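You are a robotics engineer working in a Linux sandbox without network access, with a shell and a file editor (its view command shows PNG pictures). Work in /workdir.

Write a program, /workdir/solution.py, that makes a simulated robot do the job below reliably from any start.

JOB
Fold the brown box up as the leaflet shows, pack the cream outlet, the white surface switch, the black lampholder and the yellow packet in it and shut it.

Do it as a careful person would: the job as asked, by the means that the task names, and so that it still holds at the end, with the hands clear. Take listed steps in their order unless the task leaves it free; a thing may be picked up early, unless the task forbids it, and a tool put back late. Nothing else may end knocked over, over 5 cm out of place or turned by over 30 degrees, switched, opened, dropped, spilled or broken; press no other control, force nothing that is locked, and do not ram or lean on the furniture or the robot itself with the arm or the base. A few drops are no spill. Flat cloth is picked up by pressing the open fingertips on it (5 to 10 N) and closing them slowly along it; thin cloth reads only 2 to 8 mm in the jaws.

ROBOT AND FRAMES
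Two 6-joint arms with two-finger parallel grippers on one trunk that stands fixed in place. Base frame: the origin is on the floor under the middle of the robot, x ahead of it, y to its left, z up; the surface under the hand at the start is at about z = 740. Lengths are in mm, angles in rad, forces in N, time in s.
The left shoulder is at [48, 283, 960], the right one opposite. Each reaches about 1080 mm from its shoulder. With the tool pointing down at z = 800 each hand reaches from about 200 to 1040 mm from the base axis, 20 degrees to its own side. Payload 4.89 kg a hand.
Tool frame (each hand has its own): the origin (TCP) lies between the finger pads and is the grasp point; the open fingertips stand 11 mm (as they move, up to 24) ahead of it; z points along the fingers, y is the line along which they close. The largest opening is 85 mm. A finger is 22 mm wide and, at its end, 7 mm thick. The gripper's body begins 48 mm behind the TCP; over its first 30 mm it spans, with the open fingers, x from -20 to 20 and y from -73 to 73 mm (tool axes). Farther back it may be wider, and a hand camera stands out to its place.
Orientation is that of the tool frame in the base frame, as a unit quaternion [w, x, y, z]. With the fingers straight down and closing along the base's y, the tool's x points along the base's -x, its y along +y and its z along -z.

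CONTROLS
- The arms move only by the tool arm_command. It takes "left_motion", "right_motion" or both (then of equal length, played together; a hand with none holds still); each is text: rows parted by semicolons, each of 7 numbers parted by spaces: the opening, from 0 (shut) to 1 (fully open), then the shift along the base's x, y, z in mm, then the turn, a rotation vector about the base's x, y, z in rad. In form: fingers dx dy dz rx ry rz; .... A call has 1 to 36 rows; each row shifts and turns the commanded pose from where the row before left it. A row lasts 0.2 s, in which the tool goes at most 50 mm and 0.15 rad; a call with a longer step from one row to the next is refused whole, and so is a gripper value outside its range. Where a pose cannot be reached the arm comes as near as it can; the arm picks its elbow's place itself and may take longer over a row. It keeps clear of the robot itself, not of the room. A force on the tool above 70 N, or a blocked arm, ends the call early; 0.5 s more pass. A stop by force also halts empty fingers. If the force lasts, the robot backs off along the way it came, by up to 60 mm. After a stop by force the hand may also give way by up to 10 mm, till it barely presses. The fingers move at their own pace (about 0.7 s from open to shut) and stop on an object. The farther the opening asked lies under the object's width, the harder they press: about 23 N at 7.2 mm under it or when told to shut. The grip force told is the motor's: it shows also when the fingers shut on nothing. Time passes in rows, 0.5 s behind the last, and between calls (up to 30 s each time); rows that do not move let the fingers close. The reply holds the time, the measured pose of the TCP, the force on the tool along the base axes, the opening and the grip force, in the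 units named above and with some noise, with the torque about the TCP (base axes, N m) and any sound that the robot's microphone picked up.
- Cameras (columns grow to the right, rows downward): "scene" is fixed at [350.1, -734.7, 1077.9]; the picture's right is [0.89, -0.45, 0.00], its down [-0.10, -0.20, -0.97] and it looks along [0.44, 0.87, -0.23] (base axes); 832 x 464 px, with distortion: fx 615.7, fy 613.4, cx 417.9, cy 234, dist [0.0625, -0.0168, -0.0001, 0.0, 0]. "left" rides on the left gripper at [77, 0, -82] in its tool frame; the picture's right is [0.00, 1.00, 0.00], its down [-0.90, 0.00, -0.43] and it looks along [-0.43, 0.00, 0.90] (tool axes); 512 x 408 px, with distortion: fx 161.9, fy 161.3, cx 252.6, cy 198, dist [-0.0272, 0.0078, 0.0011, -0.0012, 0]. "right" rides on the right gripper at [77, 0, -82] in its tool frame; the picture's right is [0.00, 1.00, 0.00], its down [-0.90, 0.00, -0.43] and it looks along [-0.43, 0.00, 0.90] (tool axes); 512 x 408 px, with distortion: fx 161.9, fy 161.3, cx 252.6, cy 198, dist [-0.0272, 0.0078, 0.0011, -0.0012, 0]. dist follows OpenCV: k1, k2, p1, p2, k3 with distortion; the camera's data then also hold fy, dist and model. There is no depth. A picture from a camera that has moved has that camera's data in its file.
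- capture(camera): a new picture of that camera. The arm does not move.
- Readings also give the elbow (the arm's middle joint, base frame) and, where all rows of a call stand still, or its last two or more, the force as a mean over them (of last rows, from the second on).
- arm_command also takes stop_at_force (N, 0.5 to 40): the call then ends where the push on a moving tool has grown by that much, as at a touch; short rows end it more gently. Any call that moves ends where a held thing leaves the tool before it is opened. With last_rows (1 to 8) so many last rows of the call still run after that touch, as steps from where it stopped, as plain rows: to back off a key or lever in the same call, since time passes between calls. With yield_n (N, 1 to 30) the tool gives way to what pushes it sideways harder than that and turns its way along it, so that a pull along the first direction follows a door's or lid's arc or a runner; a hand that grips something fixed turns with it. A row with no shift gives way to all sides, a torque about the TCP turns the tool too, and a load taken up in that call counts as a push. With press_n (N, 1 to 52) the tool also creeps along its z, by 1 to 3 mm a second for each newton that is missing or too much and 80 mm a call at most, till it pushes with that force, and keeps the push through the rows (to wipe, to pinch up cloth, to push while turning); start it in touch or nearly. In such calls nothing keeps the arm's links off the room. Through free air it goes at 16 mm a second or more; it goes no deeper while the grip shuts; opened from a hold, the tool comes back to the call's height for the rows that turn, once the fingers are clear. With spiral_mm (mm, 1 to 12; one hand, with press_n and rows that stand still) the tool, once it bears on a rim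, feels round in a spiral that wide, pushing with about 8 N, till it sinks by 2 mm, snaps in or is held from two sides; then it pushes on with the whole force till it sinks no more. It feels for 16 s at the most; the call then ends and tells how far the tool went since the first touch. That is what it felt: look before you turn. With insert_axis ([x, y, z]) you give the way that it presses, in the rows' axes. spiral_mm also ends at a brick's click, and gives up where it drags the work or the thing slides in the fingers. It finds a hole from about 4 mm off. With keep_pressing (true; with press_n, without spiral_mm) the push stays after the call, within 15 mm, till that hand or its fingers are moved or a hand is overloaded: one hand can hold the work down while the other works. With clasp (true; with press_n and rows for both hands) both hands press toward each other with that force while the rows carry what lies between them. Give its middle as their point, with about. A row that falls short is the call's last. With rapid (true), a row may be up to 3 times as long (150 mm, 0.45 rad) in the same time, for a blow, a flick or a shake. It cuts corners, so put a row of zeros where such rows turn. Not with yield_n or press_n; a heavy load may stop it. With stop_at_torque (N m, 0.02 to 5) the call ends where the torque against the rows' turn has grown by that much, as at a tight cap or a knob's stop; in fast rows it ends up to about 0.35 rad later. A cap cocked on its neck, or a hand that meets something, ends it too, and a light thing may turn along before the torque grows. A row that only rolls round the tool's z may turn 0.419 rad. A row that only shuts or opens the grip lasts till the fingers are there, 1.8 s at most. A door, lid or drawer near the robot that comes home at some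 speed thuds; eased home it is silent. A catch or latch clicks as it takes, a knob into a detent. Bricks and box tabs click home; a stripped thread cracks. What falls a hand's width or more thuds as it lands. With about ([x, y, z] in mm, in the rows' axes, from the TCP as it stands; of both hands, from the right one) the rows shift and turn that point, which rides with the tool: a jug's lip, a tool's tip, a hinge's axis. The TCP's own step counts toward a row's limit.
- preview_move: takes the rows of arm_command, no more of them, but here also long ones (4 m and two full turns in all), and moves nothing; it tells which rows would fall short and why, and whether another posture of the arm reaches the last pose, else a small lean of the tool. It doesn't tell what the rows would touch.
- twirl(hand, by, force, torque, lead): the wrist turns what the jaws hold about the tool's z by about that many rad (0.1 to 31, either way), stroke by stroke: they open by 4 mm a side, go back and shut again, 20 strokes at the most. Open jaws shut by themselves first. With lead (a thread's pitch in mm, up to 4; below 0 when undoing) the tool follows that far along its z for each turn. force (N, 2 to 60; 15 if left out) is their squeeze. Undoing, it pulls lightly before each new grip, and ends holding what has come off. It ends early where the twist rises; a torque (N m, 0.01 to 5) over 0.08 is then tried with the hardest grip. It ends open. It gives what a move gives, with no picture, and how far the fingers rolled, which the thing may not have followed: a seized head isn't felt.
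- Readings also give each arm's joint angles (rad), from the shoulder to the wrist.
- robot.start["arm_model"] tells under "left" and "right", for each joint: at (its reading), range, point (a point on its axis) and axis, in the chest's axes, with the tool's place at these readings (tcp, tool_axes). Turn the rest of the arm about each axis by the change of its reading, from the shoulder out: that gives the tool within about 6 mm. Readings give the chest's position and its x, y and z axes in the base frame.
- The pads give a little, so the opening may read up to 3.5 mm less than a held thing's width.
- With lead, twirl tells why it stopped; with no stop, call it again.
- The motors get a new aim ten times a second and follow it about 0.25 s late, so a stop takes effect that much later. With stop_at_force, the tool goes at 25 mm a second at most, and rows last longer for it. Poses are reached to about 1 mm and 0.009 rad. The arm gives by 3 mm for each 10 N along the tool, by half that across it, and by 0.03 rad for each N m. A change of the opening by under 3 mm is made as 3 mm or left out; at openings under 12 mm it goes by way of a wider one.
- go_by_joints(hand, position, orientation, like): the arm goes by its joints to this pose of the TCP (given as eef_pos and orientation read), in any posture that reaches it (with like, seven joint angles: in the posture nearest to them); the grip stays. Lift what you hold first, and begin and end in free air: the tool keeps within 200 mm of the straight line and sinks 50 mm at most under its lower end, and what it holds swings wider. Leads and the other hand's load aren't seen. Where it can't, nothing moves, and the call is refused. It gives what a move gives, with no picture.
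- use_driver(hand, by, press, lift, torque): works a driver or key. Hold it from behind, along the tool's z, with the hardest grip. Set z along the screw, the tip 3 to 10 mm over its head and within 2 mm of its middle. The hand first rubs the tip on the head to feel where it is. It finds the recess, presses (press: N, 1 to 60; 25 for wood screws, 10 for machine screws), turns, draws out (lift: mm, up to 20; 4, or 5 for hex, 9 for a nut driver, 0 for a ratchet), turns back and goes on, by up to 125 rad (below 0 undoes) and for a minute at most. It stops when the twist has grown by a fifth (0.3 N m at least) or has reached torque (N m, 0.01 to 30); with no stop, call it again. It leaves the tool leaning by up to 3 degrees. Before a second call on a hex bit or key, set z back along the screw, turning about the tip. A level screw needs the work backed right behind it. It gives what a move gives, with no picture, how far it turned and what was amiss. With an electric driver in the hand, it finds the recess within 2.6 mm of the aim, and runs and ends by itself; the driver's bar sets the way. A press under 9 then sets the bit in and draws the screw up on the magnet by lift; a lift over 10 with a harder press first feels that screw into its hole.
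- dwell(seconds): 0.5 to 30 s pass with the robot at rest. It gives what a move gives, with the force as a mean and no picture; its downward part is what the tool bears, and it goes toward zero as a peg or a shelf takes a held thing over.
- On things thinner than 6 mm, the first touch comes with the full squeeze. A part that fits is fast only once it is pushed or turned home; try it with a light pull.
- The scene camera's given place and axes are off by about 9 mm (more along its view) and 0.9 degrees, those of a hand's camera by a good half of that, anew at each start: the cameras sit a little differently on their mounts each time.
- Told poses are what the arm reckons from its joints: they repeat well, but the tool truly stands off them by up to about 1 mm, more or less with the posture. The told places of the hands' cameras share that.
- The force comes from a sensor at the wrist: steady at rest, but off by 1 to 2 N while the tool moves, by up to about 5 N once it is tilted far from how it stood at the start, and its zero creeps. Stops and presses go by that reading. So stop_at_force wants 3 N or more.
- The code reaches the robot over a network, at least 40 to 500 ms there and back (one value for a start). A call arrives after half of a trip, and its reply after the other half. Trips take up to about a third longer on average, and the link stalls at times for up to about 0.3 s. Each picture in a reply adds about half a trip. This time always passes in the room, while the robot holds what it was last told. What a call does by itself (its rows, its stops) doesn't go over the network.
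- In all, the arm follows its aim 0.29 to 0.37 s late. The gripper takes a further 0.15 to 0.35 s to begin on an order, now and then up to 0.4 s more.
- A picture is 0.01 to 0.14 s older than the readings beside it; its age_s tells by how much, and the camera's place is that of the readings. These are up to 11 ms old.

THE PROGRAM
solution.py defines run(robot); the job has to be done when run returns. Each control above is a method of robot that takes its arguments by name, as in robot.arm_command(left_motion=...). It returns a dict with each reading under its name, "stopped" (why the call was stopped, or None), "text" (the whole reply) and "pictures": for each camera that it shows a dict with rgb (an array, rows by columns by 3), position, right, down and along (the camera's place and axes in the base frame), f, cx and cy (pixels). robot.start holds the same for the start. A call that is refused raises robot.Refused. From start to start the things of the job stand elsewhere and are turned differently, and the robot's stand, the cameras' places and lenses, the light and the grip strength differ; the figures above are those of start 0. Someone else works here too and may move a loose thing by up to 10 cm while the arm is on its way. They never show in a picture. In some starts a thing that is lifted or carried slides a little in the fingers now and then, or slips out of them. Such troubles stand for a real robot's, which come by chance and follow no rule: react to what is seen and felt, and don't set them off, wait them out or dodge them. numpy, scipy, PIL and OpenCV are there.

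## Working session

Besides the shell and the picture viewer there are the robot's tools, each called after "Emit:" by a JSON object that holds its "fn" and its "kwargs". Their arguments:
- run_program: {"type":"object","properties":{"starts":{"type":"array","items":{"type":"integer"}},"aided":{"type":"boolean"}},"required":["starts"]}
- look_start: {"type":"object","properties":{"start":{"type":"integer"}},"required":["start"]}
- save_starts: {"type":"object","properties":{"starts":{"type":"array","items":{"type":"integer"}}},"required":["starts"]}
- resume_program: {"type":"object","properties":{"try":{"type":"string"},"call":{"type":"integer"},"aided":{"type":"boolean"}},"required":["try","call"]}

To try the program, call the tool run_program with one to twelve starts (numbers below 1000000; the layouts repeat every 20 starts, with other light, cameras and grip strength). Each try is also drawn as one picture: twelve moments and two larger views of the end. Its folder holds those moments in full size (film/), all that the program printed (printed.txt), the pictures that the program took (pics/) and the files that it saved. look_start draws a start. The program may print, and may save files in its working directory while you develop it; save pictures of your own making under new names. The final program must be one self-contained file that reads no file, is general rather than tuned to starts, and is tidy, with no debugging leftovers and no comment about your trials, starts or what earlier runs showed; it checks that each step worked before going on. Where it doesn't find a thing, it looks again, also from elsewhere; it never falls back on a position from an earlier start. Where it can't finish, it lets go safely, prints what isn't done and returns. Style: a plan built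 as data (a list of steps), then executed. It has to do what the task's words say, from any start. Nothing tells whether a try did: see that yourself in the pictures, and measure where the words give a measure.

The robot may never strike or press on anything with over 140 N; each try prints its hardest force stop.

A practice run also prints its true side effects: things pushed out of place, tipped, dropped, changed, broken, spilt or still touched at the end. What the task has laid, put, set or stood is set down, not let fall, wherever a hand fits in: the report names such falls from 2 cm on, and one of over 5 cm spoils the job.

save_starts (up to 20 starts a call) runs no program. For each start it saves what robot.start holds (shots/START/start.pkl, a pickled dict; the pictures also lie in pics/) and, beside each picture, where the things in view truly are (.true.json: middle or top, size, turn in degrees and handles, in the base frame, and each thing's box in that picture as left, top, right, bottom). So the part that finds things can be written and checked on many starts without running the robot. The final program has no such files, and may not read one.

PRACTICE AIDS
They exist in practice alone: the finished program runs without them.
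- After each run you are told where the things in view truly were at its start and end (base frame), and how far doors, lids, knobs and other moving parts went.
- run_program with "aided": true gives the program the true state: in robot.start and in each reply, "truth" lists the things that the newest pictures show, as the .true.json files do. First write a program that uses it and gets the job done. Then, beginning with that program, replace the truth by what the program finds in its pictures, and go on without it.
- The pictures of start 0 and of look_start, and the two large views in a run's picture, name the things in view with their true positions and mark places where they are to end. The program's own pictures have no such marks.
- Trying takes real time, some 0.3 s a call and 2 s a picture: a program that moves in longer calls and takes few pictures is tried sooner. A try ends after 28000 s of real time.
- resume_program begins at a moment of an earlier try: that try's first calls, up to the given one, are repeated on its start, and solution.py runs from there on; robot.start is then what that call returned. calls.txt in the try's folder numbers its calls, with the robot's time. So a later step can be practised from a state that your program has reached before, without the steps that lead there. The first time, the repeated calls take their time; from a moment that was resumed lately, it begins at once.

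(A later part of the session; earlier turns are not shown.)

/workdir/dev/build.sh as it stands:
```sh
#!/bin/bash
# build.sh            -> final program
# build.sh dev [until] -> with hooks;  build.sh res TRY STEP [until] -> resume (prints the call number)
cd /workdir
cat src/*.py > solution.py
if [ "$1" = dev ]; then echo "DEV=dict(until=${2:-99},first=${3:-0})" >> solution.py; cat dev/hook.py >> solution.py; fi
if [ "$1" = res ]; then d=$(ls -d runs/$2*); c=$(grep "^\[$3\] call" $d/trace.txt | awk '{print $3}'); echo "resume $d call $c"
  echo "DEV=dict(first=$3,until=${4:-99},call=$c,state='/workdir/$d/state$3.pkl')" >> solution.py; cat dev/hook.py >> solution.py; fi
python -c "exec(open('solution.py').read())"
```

Emit:
{"fn": "run_program", "kwargs": {"starts": [207,213,214,215,217,218,219,210], "aided": true}}

```text
start 207: the program ran to its end; ended at 214 s after 128 calls; force stops 0; side effects: none; picture: runs/066_start207/film.png
truly, at the start (base frame, mm): brown box middle [503.0, 207.0, 741.0], turned -81.0 degrees; cream outlet middle [558.0, -167.0, 765.0], turned -159.0 degrees; brown box inside top [505.0, 207.0, 743.0], turned -81.0 degrees; white surface switch middle [472.0, -200.0, 763.0], turned -159.0 degrees; black lampholder middle [521.0, -69.0, 766.0], turned -159.0 degrees; yellow packet middle [435.0, -102.0, 761.0], turned -159.0 degrees; brown box left lid wing middle [694.0, 344.0, 741.0], turned to 0.0 degrees (shut 90.0, open 0.0); brown box left back ear middle [589.0, 338.0, 741.0], turned to 0.0 degrees (shut 90.0, open 0.0); brown box lid middle [708.0, 239.0, 741.0], turned to -0.0 degrees (shut 90.0, open 0.0); brown box back wall middle [608.0, 223.0, 741.0], turned to -0.0 degrees (shut 90.0, open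 0.0); brown box lid flap middle [803.0, 254.0, 741.0], turned to -0.0 degrees (shut 90.0, open 0.0); brown box left side middle [485.0, 321.0, 741.0], turned to 0.0 degrees (shut 90.0, open 0.0); brown box right lid wing middle [727.0, 135.0, 741.0], turned to 0.0 degrees (shut 90.0, open 0.0); brown box right back ear middle [626.0, 109.0, 741.0], turned to 0.0 degrees (shut 90.0, open 0.0); blue work t-shirt middle [873.0, 524.0, 790.0], its own corners (two of the hem, then the upper outer ends) [[972.0, 481.0, 746.0], [940.0, 499.0, 745.0], [971.0, 564.0, 774.0], [970.0, 549.0, 748.0]], the middle of its top edge [815.0, 546.0, 822.0], 12% lying open; grey wash crate middle [870.0, 530.0, 785.0], turned -90.0 degrees
truly, at the end (base frame, mm): brown box middle [503.0, 207.0, 741.0], turned -81.0 degrees; cream outlet middle [472.0, 236.0, 758.0], turned -81.0 degrees; brown box inside top [505.0, 207.0, 743.0], turned -81.0 degrees; white surface switch middle [481.0, 163.0, 756.0], turned -80.0 degrees; black lampholder middle [545.0, 243.0, 759.0], turned -151.0 degrees; yellow packet middle [547.0, 175.0, 754.0], turned -81.0 degrees; brown box back wall middle [608.0, 223.0, 741.0], turned to 0.0 degrees (shut 90.0, open 0.0); brown box right side middle [521.0, 92.0, 742.0], turned to 0.0 degrees (shut 90.0, open 0.0); brown box right back ear middle [626.0, 109.0, 742.0], turned to 0.0 degrees (shut 90.0, open 0.0); brown box left side middle [485.0, 321.0, 741.0], turned to 0.0 degrees (shut 90.0, open 0.0); brown box front wall middle [398.0, 190.0, 742.0], turned to 0.0 degrees (shut 90.0, open 0.0); brown box right front ear middle [415.0, 75.0, 742.0], turned to 0.0 degrees (shut 90.0, open 0.0); brown box left back ear middle [589.0, 338.0, 742.0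], turned to 0.0 degrees (shut 90.0, open 0.0); brown box lid middle [708.0, 239.0, 742.0], turned to -0.0 degrees (shut 90.0, open 0.0); brown box wall top middle [371.0, 185.0, 742.0], turned to -0.0 degrees (shut 90.0, open 0.0); brown box left front ear middle [379.0, 304.0, 742.0], turned to 0.0 degrees (shut 90.0, open 0.0)
truly, parts that move: brown box left lid wing turns from 90 (shut) to 0 (open) degrees: 0 at the start, 0 to 0 on the way, 0 at the end; brown box left back ear turns from 90 (shut) to 0 (open) degrees: 0 at the start, 0 to 0 on the way, 0 at the end; brown box lid turns from 90 (shut) to 0 (open) degrees: -0 at the start, -0 to -0 on the way, -0 at the end; brown box back wall turns from 90 (shut) to 0 (open) degrees: -0 at the start, -0 to -0 on the way, 0 at the end; brown box lid flap turns from 90 (shut) to 0 (open) degrees: -0 at the start, -0 to -0 on the way, -0 at the end; brown box left side turns from 90 (shut) to 0 (open) degrees: 0 at the start, 0 to 0 on the way, 0 at the end; brown box right lid wing turns from 90 (shut) to 0 (open) degrees: 0 at the start, 0 to 0 on the way, 0 at the end; brown box right back ear turns from 90 (shut) to 0 (open) degrees: 0 at the start, 0 to 0 on the way, 0 at the end
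survey [503.1 206.    9. ] err [ 0.1 -0.7 -0. ] edge 327 board [ 503.  -136.    21.2]

start 213: the program ran to its end; ended at 228 s after 137 calls; force stops 0; side effects: none; picture: runs/066_start213/film.png
truly, at the start (base frame, mm): brown box middle [641.0, 284.0, 741.0], turned -97.0 degrees; cream outlet middle [687.0, -113.0, 765.0], turned 178.0 degrees; brown box inside top [643.0, 284.0, 743.0], turned -97.0 degrees; white surface switch middle [595.0, -110.0, 763.0], turned 178.0 degrees; black lampholder middle [691.0, -8.0, 766.0], turned 178.0 degrees; yellow packet middle [599.0, -6.0, 761.0], turned 178.0 degrees; brown box left side middle [656.0, 400.0, 741.0], turned to 0.0 degrees (shut 90.0, open 0.0); brown box left front ear middle [550.0, 413.0, 741.0], turned to -0.0 degrees (shut 90.0, open 0.0); brown box front wall middle [536.0, 298.0, 741.0], turned to -0.0 degrees (shut 90.0, open 0.0); brown box wall top middle [508.0, 302.0, 741.0], turned to -0.0 degrees (shut 90.0, open 0.0); brown box left back ear middle [761.0, 386.0, 741.0], turned to 0.0 degrees (shut 90.0, open 0.0); brown box inner wall middle [481.0, 305.0, 741.0], turned to -0.0 degrees (shut 90.0, open 0.0); brown box back wall middle [747.0, 271.0, 741.0], turned to -0.0 degrees (shut 90.0, open 0.0); brown box right side middle [626.0, 169.0, 741.0], turned to 0.0 degrees (shut 90.0, open 0.0); brown box right front ear middle [520.0, 183.0, 741.0], turned to -0.0 degrees (shut 90.0, open 0.0); small black board middle [644.0, -62.0, 745.0], turned 178.0 degrees
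truly, at the end (base frame, mm): brown box middle [587.0, 243.0, 741.0], turned -93.0 degrees; cream outlet middle [565.0, 274.0, 758.0], turned 87.0 degrees; brown box inside top [589.0, 243.0, 743.0], turned -93.0 degrees; white surface switch middle [555.0, 204.0, 756.0], turned 87.0 degrees; black lampholder middle [633.0, 270.0, 759.0], turned 178.0 degrees; yellow packet middle [624.0, 202.0, 754.0], turned 87.0 degrees; brown box back wall middle [693.0, 236.0, 742.0], turned to 0.0 degrees (shut 90.0, open 0.0); brown box right side middle [580.0, 127.0, 742.0], turned to 0.0 degrees (shut 90.0, open 0.0); brown box right back ear middle [686.0, 121.0, 742.0], turned to 0.0 degrees (shut 90.0, open 0.0); brown box left side middle [594.0, 359.0, 742.0], turned to 0.0 degrees (shut 90.0, open 0.0); brown box front wall middle [481.0, 249.0, 742.0], turned to 0.0 degrees (shut 90.0, open 0.0); brown box right front ear middle [473.0, 133.0, 742.0], turned to 0.0 degrees (shut 90.0, open 0.0); brown box left back ear middle [699.0, 352.0, 742.0], turned to 0.0 degrees (shut 90.0, open 0.0); brown box lid middle [794.0, 231.0, 742.0], turned to -0.0 degrees (shut 90.0, open 0.0); brown box wall top middle [453.0, 250.0, 742.0], turned to 0.0 degrees (shut 90.0, open 0.0); brown box left front ear middle [486.0, 365.0, 742.0], turned to 0.0 degrees (shut 90.0, open 0.0)
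truly, parts that move: brown box left side turns from 90 (shut) to 0 (open) degrees: 0 at the start, 0 to 0 on the way, 0 at the end; brown box left front ear turns from 90 (shut) to 0 (open) degrees: -0 at the start, -0 to -0 on the way, 0 at the end; brown box front wall turns from 90 (shut) to 0 (open) degrees: -0 at the start, -0 to -0 on the way, 0 at the end; brown box wall top turns from 90 (shut) to 0 (open) degrees: -0 at the start, -0 to -0 on the way, 0 at the end; brown box left back ear turns from 90 (shut) to 0 (open) degrees: 0 at the start, 0 to 0 on the way, 0 at the end; brown box inner wall turns from 90 (shut) to 0 (open) degrees: -0 at the start, -0 to -0 on the way, 0 at the end; brown box back wall turns from 90 (shut) to 0 (open) degrees: -0 at the start, -0 to -0 on the way, 0 at the end; brown box right side turns from 90 (shut) to 0 (open) degrees: 0 at the start, 0 to 0 on the way, 0 at the end
survey [641.  284.1  -7.4] err [ 0.4 -0.3 -0.4] edge 427 board [643.  -62.   -1.6]

start 214: the program ran to its end; ended at 242 s after 126 calls; force stops 0; side effects: none; picture: runs/066_start214/film.png
truly, at the start (base frame, mm): brown box middle [462.0, 131.0, 741.0], turned -102.0 degrees; cream outlet middle [492.0, -157.0, 765.0], turned -17.0 degrees; brown box inside top [464.0, 131.0, 743.0], turned -102.0 degrees; white surface switch middle [581.0, -183.0, 763.0], turned -17.0 degrees; black lampholder middle [462.0, -258.0, 766.0], turned -17.0 degrees; yellow packet middle [551.0, -284.0, 761.0], turned -17.0 degrees; brown box back wall middle [566.0, 109.0, 741.0], turned to -0.0 degrees (shut 90.0, open 0.0); brown box left back ear middle [590.0, 222.0, 741.0], turned to 0.0 degrees (shut 90.0, open 0.0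); brown box lid middle [665.0, 87.0, 741.0], turned to -0.0 degrees (shut 90.0, open 0.0); brown box right back ear middle [541.0, -5.0, 741.0], turned to 0.0 degrees (shut 90.0, open 0.0); brown box left side middle [486.0, 244.0, 741.0], turned to 0.0 degrees (shut 90.0, open 0.0); brown box right side middle [438.0, 17.0, 741.0], turned to 0.0 degrees (shut 90.0, open 0.0); brown box left lid wing middle [690.0, 190.0, 741.0], turned to 0.0 degrees (shut 90.0, open 0.0); small black board middle [521.0, -218.0, 745.0], turned -17.0 degrees; brown box right lid wing middle [645.0, -17.0, 741.0], turned to 0.0 degrees (shut 90.0, open 0.0); brown box front wall middle [358.0, 153.0, 741.0], turned to -0.0 degrees (shut 90.0, open 0.0)
truly, at the end (base frame, mm): brown box middle [462.0, 131.0, 741.0], turned -102.0 degrees; cream outlet middle [446.0, 167.0, 758.0], turned -102.0 degrees; brown box inside top [464.0, 131.0, 743.0], turned -102.0 degrees; white surface switch middle [423.0, 96.0, 756.0], turned -102.0 degrees; black lampholder middle [515.0, 151.0, 759.0], turned -29.0 degrees; yellow packet middle [489.0, 86.0, 754.0], turned -102.0 degrees; brown box back wall middle [566.0, 109.0, 742.0], turned to 0.0 degrees (shut 90.0, open 0.0); brown box right side middle [438.0, 17.0, 742.0], turned to 0.0 degrees (shut 90.0, open 0.0); brown box right back ear middle [541.0, -5.0, 742.0], turned to 0.0 degrees (shut 90.0, open 0.0); brown box left side middle [486.0, 244.0, 742.0], turned to 0.0 degrees (shut 90.0, open 0.0); brown box front wall middle [358.0, 153.0, 741.0], turned to 0.0 degrees (shut 90.0, open 0.0); brown box right front ear middle [333.0, 40.0, 742.0], turned to 0.0 degrees (shut 90.0, open 0.0); brown box left back ear middle [590.0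, 222.0, 742.0], turned to 0.0 degrees (shut 90.0, open 0.0); brown box lid middle [665.0, 87.0, 742.0], turned to -0.0 degrees (shut 90.0, open 0.0); brown box left front ear middle [381.0, 267.0, 742.0], turned to 0.0 degrees (shut 90.0, open 0.0); brown box wall top middle [331.0, 159.0, 742.0], turned to -0.0 degrees (shut 90.0, open 0.0)
truly, parts that move: brown box back wall turns from 90 (shut) to 0 (open) degrees: -0 at the start, -0 to -0 on the way, 0 at the end; brown box left back ear turns from 90 (shut) to 0 (open) degrees: 0 at the start, 0 to 0 on the way, 0 at the end; brown box lid turns from 90 (shut) to 0 (open) degrees: -0 at the start, -0 to -0 on the way, -0 at the end; brown box right back ear turns from 90 (shut) to 0 (open) degrees: 0 at the start, 0 to 0 on the way, 0 at the end; brown box left side turns from 90 (shut) to 0 (open) degrees: 0 at the start, 0 to 0 on the way, 0 at the end; brown box right side turns from 90 (shut) to 0 (open) degrees: 0 at the start, 0 to 0 on the way, 0 at the end; brown box left lid wing turns from 90 (shut) to 0 (open) degrees: 0 at the start, 0 to 0 on the way, 0 at the end; brown box right lid wing turns from 90 (shut) to 0 (open) degrees: 0 at the start, 0 to 0 on the way, 0 at the end
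survey [460.4 131.2 -12.1] err [-1.6  0.6 -0.1] edge 275 board [ 523. -216.  -16.]

start 215: the program ran to its end; ended at 240 s after 137 calls; force stops 0; side effects: none; picture: runs/066_start215/film.png
truly, at the start (base frame, mm): brown box middle [674.0, 128.0, 741.0], turned -117.0 degrees; cream outlet middle [730.0, -135.0, 765.0], turned -90.0 degrees; brown box inside top [676.0, 127.0, 743.0], turned -117.0 degrees; white surface switch middle [730.0, -227.0, 763.0], turned -90.0 degrees; black lampholder middle [625.0, -135.0, 766.0], turned -90.0 degrees; yellow packet middle [625.0, -227.0, 761.0], turned -90.0 degrees; brown box wall top middle [555.0, 188.0, 741.0], turned to -0.0 degrees (shut 90.0, open 0.0); brown box front wall middle [580.0, 176.0, 741.0], turned to -0.0 degrees (shut 90.0, open 0.0); brown box inner wall middle [530.0, 201.0, 741.0], turned to -0.0 degrees (shut 90.0, open 0.0); brown box left front ear middle [631.0, 280.0, 741.0], turned to -0.0 degrees (shut 90.0, open 0.0); brown box right front ear middle [526.0, 73.0, 741.0], turned to -0.0 degrees (shut 90.0, open 0.0); brown box left side middle [727.0, 231.0, 741.0], turned to 0.0 degrees (shut 90.0, open 0.0); small black board middle [680.0, -180.0, 745.0], turned -90.0 degrees; brown box right side middle [621.0, 24.0, 741.0], turned to 0.0 degrees (shut 90.0, open 0.0); white face plate middle [790.0, -595.0, 757.0], turned -90.0 degrees; brown box back wall middle [769.0, 79.0, 741.0], turned to -0.0 degrees (shut 90.0, open 0.0)
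truly, at the end (base frame, mm): brown box middle [653.0, 141.0, 741.0], turned -114.0 degrees; cream outlet middle [646.0, 177.0, 758.0], turned -115.0 degrees; brown box inside top [654.0, 140.0, 743.0], turned -114.0 degrees; white surface switch middle [614.0, 114.0, 756.0], turned -114.0 degrees; black lampholder middle [708.0, 147.0, 759.0], turned -113.0 degrees; yellow packet middle [674.0, 89.0, 754.0], turned -114.0 degrees; brown box back wall middle [750.0, 98.0, 742.0], turned to 0.0 degrees (shut 90.0, open 0.0); brown box right side middle [606.0, 34.0, 742.0], turned to 0.0 degrees (shut 90.0, open 0.0); brown box right back ear middle [703.0, -8.0, 742.0], turned to 0.0 degrees (shut 90.0, open 0.0); brown box left side middle [700.0, 247.0, 742.0], turned to 0.0 degrees (shut 90.0, open 0.0); brown box front wall middle [556.0, 183.0, 742.0], turned to 0.0 degrees (shut 90.0, open 0.0); brown box left back ear middle [796.0, 204.0, 742.0], turned to 0.0 degrees (shut 90.0, open 0.0); brown box right front ear middle [508.0, 78.0, 742.0], turned to 0.0 degrees (shut 90.0, open 0.0); brown box lid middle [842.0, 57.0, 742.0], turned to -0.0 degrees (shut 90.0, open 0.0); brown box left front ear middle [601.0, 290.0, 742.0], turned to 0.0 degrees (shut 90.0, open 0.0); brown box wall top middle [530.0, 195.0, 742.0], turned to -0.0 degrees (shut 90.0, open 0.0)
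truly, parts that move: brown box wall top turns from 90 (shut) to 0 (open) degrees: -0 at the start, -0 to -0 on the way, -0 at the end; brown box front wall turns from 90 (shut) to 0 (open) degrees: -0 at the start, -0 to -0 on the way, 0 at the end; brown box inner wall turns from 90 (shut) to 0 (open) degrees: -0 at the start, -0 to -0 on the way, -0 at the end; brown box left front ear turns from 90 (shut) to 0 (open) degrees: -0 at the start, -0 to -0 on the way, 0 at the end; brown box right front ear turns from 90 (shut) to 0 (open) degrees: -0 at the start, -0 to -0 on the way, 0 at the end; brown box left side turns from 90 (shut) to 0 (open) degrees: 0 at the start, 0 to 0 on the way, 0 at the end; brown box right side turns from 90 (shut) to 0 (open) degrees: 0 at the start, 0 to 0 on the way, 0 at the end; brown box back wall turns from 90 (shut) to 0 (open) degrees: -0 at the start, -0 to -0 on the way, 0 at the end
survey [675.1 127.  -27.1] err [ 1.1 -1.  -0.1] edge 475 board [ 682.  -179.    89.6]

start 217: the program ran to its end; ended at 229 s after 142 calls; force stops 0; side effects: none; picture: runs/066_start217/film.png
truly, at the start (base frame, mm): brown box middle [594.0, 176.0, 741.0], turned -77.0 degrees; cream outlet middle [575.0, -60.0, 765.0], turned -51.0 degrees; brown box inside top [595.0, 176.0, 743.0], turned -77.0 degrees; white surface switch middle [634.0, -131.0, 763.0], turned -51.0 degrees; black lampholder middle [494.0, -126.0, 766.0], turned -51.0 degrees; yellow packet middle [553.0, -197.0, 761.0], turned -51.0 degrees; brown box back wall middle [697.0, 199.0, 741.0], turned to -0.0 degrees (shut 90.0, open 0.0); brown box lid middle [796.0, 222.0, 741.0], turned to -0.0 degrees (shut 90.0, open 0.0);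 brown box left back ear middle [671.0, 312.0, 741.0], turned to 0.0 degrees (shut 90.0, open 0.0); brown box right back ear middle [723.0, 86.0, 741.0], turned to 0.0 degrees (shut 90.0, open 0.0); brown box left lid wing middle [775.0, 326.0, 741.0], turned to 0.0 degrees (shut 90.0, open 0.0); brown box right lid wing middle [822.0, 119.0, 741.0], turned to 0.0 degrees (shut 90.0, open 0.0); card box leaflet middle [883.0, -168.0, 873.0], turned -98.0 degrees; brown box left side middle [568.0, 289.0, 741.0], turned to 0.0 degrees (shut 90.0, open 0.0); brown box right side middle [619.0, 63.0, 741.0], turned to 0.0 degrees (shut 90.0, open 0.0); brown box lid flap middle [890.0, 243.0, 741.0], turned to -0.0 degrees (shut 90.0, open 0.0)
truly, at the end (base frame, mm): brown box middle [594.0, 176.0, 741.0], turned -77.0 degrees; cream outlet middle [563.0, 203.0, 758.0], turned -77.0 degrees; brown box inside top [595.0, 176.0, 743.0], turned -77.0 degrees; white surface switch middle [574.0, 132.0, 756.0], turned -76.0 degrees; black lampholder middle [633.0, 216.0, 759.0], turned -38.0 degrees; yellow packet middle [639.0, 147.0, 754.0], turned -77.0 degrees; brown box back wall middle [697.0, 199.0, 741.0], turned to 0.0 degrees (shut 90.0, open 0.0); brown box right side middle [619.0, 63.0, 742.0], turned to 0.0 degrees (shut 90.0, open 0.0); brown box right back ear middle [723.0, 86.0, 742.0], turned to 0.0 degrees (shut 90.0, open 0.0); brown box left side middle [568.0, 289.0, 742.0], turned to 0.0 degrees (shut 90.0, open 0.0); brown box front wall middle [490.0, 152.0, 742.0], turned to 0.0 degrees (shut 90.0, open 0.0); brown box right front ear middle [515.0, 39.0, 742.0], turned to 0.0 degrees (shut 90.0, open 0.0); brown box left back ear middle [671.0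, 312.0, 742.0], turned to 0.0 degrees (shut 90.0, open 0.0); brown box lid middle [796.0, 222.0, 742.0], turned to -0.0 degrees (shut 90.0, open 0.0); brown box left front ear middle [463.0, 265.0, 742.0], turned to 0.0 degrees (shut 90.0, open 0.0); brown box wall top middle [463.0, 146.0, 742.0], turned to -0.0 degrees (shut 90.0, open 0.0)
truly, parts that move: brown box back wall turns from 90 (shut) to 0 (open) degrees: -0 at the start, -0 to -0 on the way, 0 at the end; brown box lid turns from 90 (shut) to 0 (open) degrees: -0 at the start, -0 to -0 on the way, -0 at the end; brown box left back ear turns from 90 (shut) to 0 (open) degrees: 0 at the start, 0 to 0 on the way, 0 at the end; brown box right back ear turns from 90 (shut) to 0 (open) degrees: 0 at the start, 0 to 0 on the way, 0 at the end; brown box left lid wing turns from 90 (shut) to 0 (open) degrees: 0 at the start, 0 to 0 on the way, 0 at the end; brown box right lid wing turns from 90 (shut) to 0 (open) degrees: 0 at the start, 0 to 0 on the way, 0 at the end; brown box left side turns from 90 (shut) to 0 (open) degrees: 0 at the start, 0 to 0 on the way, 0 at the end; brown box right side turns from 90 (shut) to 0 (open) degrees: 0 at the start, 0 to 0 on the way, 0 at the end
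survey [593.3 175.7  12.8] err [-0.4 -0.3 -0.2] edge 375 board [ 568.  -126.   -50.8]
pack the yellow packet: the yellow packet has slipped out of the jaws

start 218: the program ran to its end; ended at 196 s after 126 calls; force stops 0; side effects: none; picture: runs/066_start218/film.png
truly, at the start (base frame, mm): brown box middle [560.0, 146.0, 741.0], turned -95.0 degrees; cream outlet middle [655.0, -105.0, 765.0], turned -87.0 degrees; brown box inside top [562.0, 146.0, 743.0], turned -95.0 degrees; white surface switch middle [661.0, -197.0, 763.0], turned -87.0 degrees; black lampholder middle [550.0, -111.0, 766.0], turned -87.0 degrees; yellow packet middle [556.0, -203.0, 761.0], turned -87.0 degrees; brown box left back ear middle [675.0, 253.0, 741.0], turned to 0.0 degrees (shut 90.0, open 0.0); brown box left lid wing middle [778.0, 234.0, 741.0], turned to 0.0 degrees (shut 90.0, open 0.0); brown box back wall middle [666.0, 137.0, 741.0], turned to -0.0 degrees (shut 90.0, open 0.0); brown box lid middle [766.0, 129.0, 741.0], turned to -0.0 degrees (shut 90.0, open 0.0); brown box left side middle [569.0, 262.0, 741.0], turned to 0.0 degrees (shut 90.0, open 0.0); brown box lid flap middle [863.0, 121.0, 741.0], turned to -0.0 degrees (shut 90.0, open 0.0); brown box right lid wing middle [761.0, 23.0, 741.0], turned to 0.0 degrees (shut 90.0, open 0.0); blue work t-shirt middle [923.0, 474.0, 790.0], its own corners (two of the hem, then the upper outer ends) [[1022.0, 431.0, 746.0], [990.0, 449.0, 745.0], [1021.0, 514.0, 774.0], [1020.0, 499.0, 748.0]], the middle of its top edge [865.0, 496.0, 822.0], 12% lying open; brown box right back ear middle [656.0, 22.0, 741.0], turned to 0.0 degrees (shut 90.0, open 0.0); brown box left front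 ear middle [462.0, 271.0, 741.0], turned to -0.0 degrees (shut 90.0, open 0.0)
truly, at the end (base frame, mm): brown box middle [560.0, 146.0, 741.0], turned -95.0 degrees; cream outlet middle [538.0, 181.0, 758.0], turned -94.0 degrees; brown box inside top [562.0, 146.0, 743.0], turned -95.0 degrees; white surface switch middle [528.0, 109.0, 756.0], turned -95.0 degrees; black lampholder middle [608.0, 173.0, 759.0], turned -91.0 degrees; yellow packet middle [597.0, 105.0, 754.0], turned -94.0 degrees; brown box back wall middle [666.0, 137.0, 742.0], turned to 0.0 degrees (shut 90.0, open 0.0); brown box right side middle [550.0, 30.0, 742.0], turned to 0.0 degrees (shut 90.0, open 0.0); brown box right back ear middle [656.0, 22.0, 742.0], turned to 0.0 degrees (shut 90.0, open 0.0); brown box left side middle [569.0, 262.0, 742.0], turned to 0.0 degrees (shut 90.0, open 0.0); brown box front wall middle [454.0, 155.0, 741.0], turned to -0.0 degrees (shut 90.0, open 0.0); brown box right front ear middle [443.0, 39.0, 742.0], turned to 0.0 degrees (shut 90.0, open 0.0); brown box left back ear middle [675.0, 253.0, 742.0], turned to 0.0 degrees (shut 90.0, open 0.0); brown box lid middle [766.0, 129.0, 742.0], turned to -0.0 degrees (shut 90.0, open 0.0); brown box left front ear middle [462.0, 271.0, 742.0], turned to -0.0 degrees (shut 90.0, open 0.0); brown box wall top middle [426.0, 157.0, 741.0], turned to -0.0 degrees (shut 90.0, open 0.0)
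truly, parts that move: brown box left back ear turns from 90 (shut) to 0 (open) degrees: 0 at the start, 0 to 0 on the way, 0 at the end; brown box left lid wing turns from 90 (shut) to 0 (open) degrees: 0 at the start, 0 to 0 on the way, 0 at the end; brown box back wall turns from 90 (shut) to 0 (open) degrees: -0 at the start, -0 to -0 on the way, 0 at the end; brown box lid turns from 90 (shut) to 0 (open) degrees: -0 at the start, -0 to -0 on the way, -0 at the end; brown box left side turns from 90 (shut) to 0 (open) degrees: 0 at the start, 0 to 0 on the way, 0 at the end; brown box lid flap turns from 90 (shut) to 0 (open) degrees: -0 at the start, -0 to -0 on the way, -0 at the end; brown box right lid wing turns from 90 (shut) to 0 (open) degrees: 0 at the start, 0 to 0 on the way, 0 at the end; brown box right back ear turns from 90 (shut) to 0 (open) degrees: 0 at the start, 0 to 0 on the way, 0 at the end
survey [559.6 146.7  -4.7] err [-0.1  0.7  0.3] edge 375 board [ 608.  -153.   -86.4]

start 219: the program ran to its end; ended at 309 s after 175 calls; force stops 0; side effects: none; picture: runs/066_start219/film.png
truly, at the start (base frame, mm): brown box middle [603.0, 178.0, 741.0], turned 18.0 degrees; cream outlet middle [555.0, -231.0, 765.0], turned 86.0 degrees; brown box inside top [602.0, 180.0, 743.0], turned 18.0 degrees; white surface switch middle [562.0, -139.0, 763.0], turned 86.0 degrees; black lampholder middle [660.0, -239.0, 766.0], turned 86.0 degrees; yellow packet middle [666.0, -147.0, 761.0], turned 86.0 degrees; small black board middle [608.0, -190.0, 745.0], turned 86.0 degrees; brown box right back ear middle [680.0, 315.0, 741.0], turned to 0.0 degrees (shut 90.0, open 0.0); brown box back wall middle [570.0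, 279.0, 741.0], turned to -0.0 degrees (shut 90.0, open 0.0); brown box right side middle [713.0, 214.0, 741.0], turned to 0.0 degrees (shut 90.0, open 0.0); white face plate middle [740.0, -545.0, 757.0], turned -90.0 degrees; brown box right lid wing middle [638.0, 411.0, 741.0], turned to 0.0 degrees (shut 90.0, open 0.0); brown box lid middle [538.0, 375.0, 741.0], turned to -0.0 degrees (shut 90.0, open 0.0); brown box left back ear middle [460.0, 243.0, 741.0], turned to 0.0 degrees (shut 90.0, open 0.0); brown box right front ear middle [747.0, 112.0, 741.0], turned to -0.0 degrees (shut 90.0, open 0.0); brown box left lid wing middle [437.0, 345.0, 741.0], turned to 0.0 degrees (shut 90.0, open 0.0)
truly, at the end (base frame, mm): brown box middle [575.0, 127.0, 741.0], turned -63.0 degrees; cream outlet middle [537.0, 143.0, 758.0], turned 117.0 degrees; brown box inside top [577.0, 127.0, 743.0], turned -63.0 degrees; white surface switch middle [568.0, 79.0, 756.0], turned 116.0 degrees; black lampholder middle [604.0, 176.0, 759.0], turned 112.0 degrees; yellow packet middle [628.0, 109.0, 754.0], turned 117.0 degrees; brown box back wall middle [670.0, 174.0, 742.0], turned to 0.0 degrees (shut 90.0, open 0.0); brown box right side middle [627.0, 23.0, 742.0], turned to 0.0 degrees (shut 90.0, open 0.0); brown box right back ear middle [722.0, 70.0, 742.0], turned to 0.0 degrees (shut 90.0, open 0.0); brown box left side middle [523.0, 230.0, 742.0], turned to 0.0 degrees (shut 90.0, open 0.0); brown box front wall middle [480.0, 79.0, 742.0], turned to 0.0 degrees (shut 90.0, open 0.0); brown box right front ear middle [531.0, -25.0, 742.0], turned to 0.0 degrees (shut 90.0, open 0.0); brown box left back ear middle [618.0, 278.0, 742.0], turned to 0.0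 degrees (shut 90.0, open 0.0); brown box lid middle [761.0, 219.0, 742.0], turned to -0.0 degrees (shut 90.0, open 0.0); brown box left front ear middle [427.0, 182.0, 742.0], turned to 0.0 degrees (shut 90.0, open 0.0); brown box wall top middle [455.0, 67.0, 742.0], turned to -0.0 degrees (shut 90.0, open 0.0)
truly, parts that move: brown box right back ear turns from 90 (shut) to 0 (open) degrees: 0 at the start, 0 to 0 on the way, 0 at the end; brown box back wall turns from 90 (shut) to 0 (open) degrees: -0 at the start, -0 to -0 on the way, 0 at the end; brown box right side turns from 90 (shut) to 0 (open) degrees: 0 at the start, 0 to 0 on the way, 0 at the end; brown box right lid wing turns from 90 (shut) to 0 (open) degrees: 0 at the start, 0 to 0 on the way, 0 at the end; brown box lid turns from 90 (shut) to 0 (open) degrees: -0 at the start, -0 to -0 on the way, -0 at the end; brown box left back ear turns from 90 (shut) to 0 (open) degrees: 0 at the start, 0 to 0 on the way, 0 at the end; brown box right front ear turns from 90 (shut) to 0 (open) degrees: -0 at the start, -0 to -0 on the way, 0 at the end; brown box left lid wing turns from 90 (shut) to 0 (open) degrees: 0 at the start, 0 to 0 on the way, 0 at the end
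survey [602.3 179.  108.1] err [-0.6  0.7  0.1] edge 423 board [ 606.  -187.    86.4]

start 210: the program ran to its end; ended at 230 s after 137 calls; force stops 0; side effects: none; picture: runs/066_start210/film.png
truly, at the start (base frame, mm): brown box middle [678.0, 210.0, 741.0], turned -88.0 degrees; cream outlet middle [756.0, -19.0, 765.0], turned -80.0 degrees; brown box inside top [680.0, 210.0, 743.0], turned -88.0 degrees; white surface switch middle [773.0, -109.0, 763.0], turned -80.0 degrees; black lampholder middle [653.0, -37.0, 766.0], turned -80.0 degrees; yellow packet middle [669.0, -128.0, 761.0], turned -80.0 degrees; brown box left front ear middle [566.0, 321.0, 741.0], turned to -0.0 degrees (shut 90.0, open 0.0); brown box left side middle [673.0, 326.0, 741.0], turned to 0.0 degrees (shut 90.0, open 0.0); brown box wall top middle [544.0, 204.0, 741.0], turned to -0.0 degrees (shut 90.0, open 0.0); brown box front wall middle [572.0, 205.0, 741.0], turned to -0.0 degrees (shut 90.0, open 0.0); brown box inner wall middle [516.0, 203.0, 741.0], turned to -0.0 degrees (shut 90.0, open 0.0); small black board middle [715.0, -72.0, 745.0], turned -80.0 degrees; brown box right front ear middle [575.0, 89.0, 741.0], turned to -0.0 degrees (shut 90.0, open 0.0); brown box left back ear middle [779.0, 330.0, 741.0], turned to 0.0 degrees (shut 90.0, open 0.0); brown box right side middle [683.0, 94.0, 741.0], turned to 0.0 degrees (shut 90.0, open 0.0); brown box back wall middle [784.0, 214.0, 741.0], turned to -0.0 degrees (shut 90.0, open 0.0)
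truly, at the end (base frame, mm): brown box middle [626.0, 195.0, 741.0], turned -85.0 degrees; cream outlet middle [597.0, 225.0, 758.0], turned -84.0 degrees; brown box inside top [628.0, 195.0, 743.0], turned -85.0 degrees; white surface switch middle [602.0, 154.0, 756.0], turned -85.0 degrees; black lampholder middle [670.0, 228.0, 759.0], turned -70.0 degrees; yellow packet middle [667.0, 162.0, 754.0], turned -85.0 degrees; brown box back wall middle [732.0, 205.0, 742.0], turned to 0.0 degrees (shut 90.0, open 0.0); brown box right side middle [637.0, 79.0, 742.0], turned to 0.0 degrees (shut 90.0, open 0.0); brown box right back ear middle [742.0, 89.0, 742.0], turned to 0.0 degrees (shut 90.0, open 0.0); brown box left side middle [616.0, 311.0, 742.0], turned to 0.0 degrees (shut 90.0, open 0.0); brown box front wall middle [520.0, 186.0, 742.0], turned to 0.0 degrees (shut 90.0, open 0.0); brown box right front ear middle [530.0, 70.0, 742.0], turned to 0.0 degrees (shut 90.0, open 0.0); brown box left back ear middle [721.0, 320.0, 742.0], turned to 0.0 degrees (shut 90.0, open 0.0); brown box lid middle [833.0, 214.0, 742.0], turned to -0.0 degrees (shut 90.0, open 0.0); brown box left front ear middle [509.0, 301.0, 742.0], turned to 0.0 degrees (shut 90.0, open 0.0); brown box wall top middle [493.0, 183.0, 742.0], turned to -0.0 degrees (shut 90.0, open 0.0)
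truly, parts that move: brown box left front ear turns from 90 (shut) to 0 (open) degrees: -0 at the start, -0 to -0 on the way, 0 at the end; brown box left side turns from 90 (shut) to 0 (open) degrees: 0 at the start, 0 to 0 on the way, 0 at the end; brown box wall top turns from 90 (shut) to 0 (open) degrees: -0 at the start, -0 to -0 on the way, -0 at the end; brown box front wall turns from 90 (shut) to 0 (open) degrees: -0 at the start, -0 to -0 on the way, 0 at the end; brown box inner wall turns from 90 (shut) to 0 (open) degrees: -0 at the start, -0 to -0 on the way, -0 at the end; brown box right front ear turns from 90 (shut) to 0 (open) degrees: -0 at the start, -0 to -0 on the way, 0 at the end; brown box left back ear turns from 90 (shut) to 0 (open) degrees: 0 at the start, 0 to 0 on the way, 0 at the end; brown box right side turns from 90 (shut) to 0 (open) degrees: 0 at the start, 0 to 0 on the way, 0 at the end
survey [677.  209.8   2.4] err [-1.  -0.2  0.4] edge 475 board [714. -73. -80.]
```

```bash
cd /workdir; grep -h "stop_at_force.*STOP" runs/066*/trace.txt | grep " r(" | awk '{print $4}' | awk -F, '{printf "%s ", $3}'; cp -r src my/src_v066; dev/build.sh dev
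```

```text
15.9 18.9 17.0 11.0 16.1 14.6 16.9 11.1 17.6 14.5 18.5 12.0 16.0 14.2 15.6 12.2 16.7 15.0 17.0 11.9 16.5 14.9 16.6 11.4 16.8 15.9 17.7 11.2 15.9 15.8 15.9 11.7 
```

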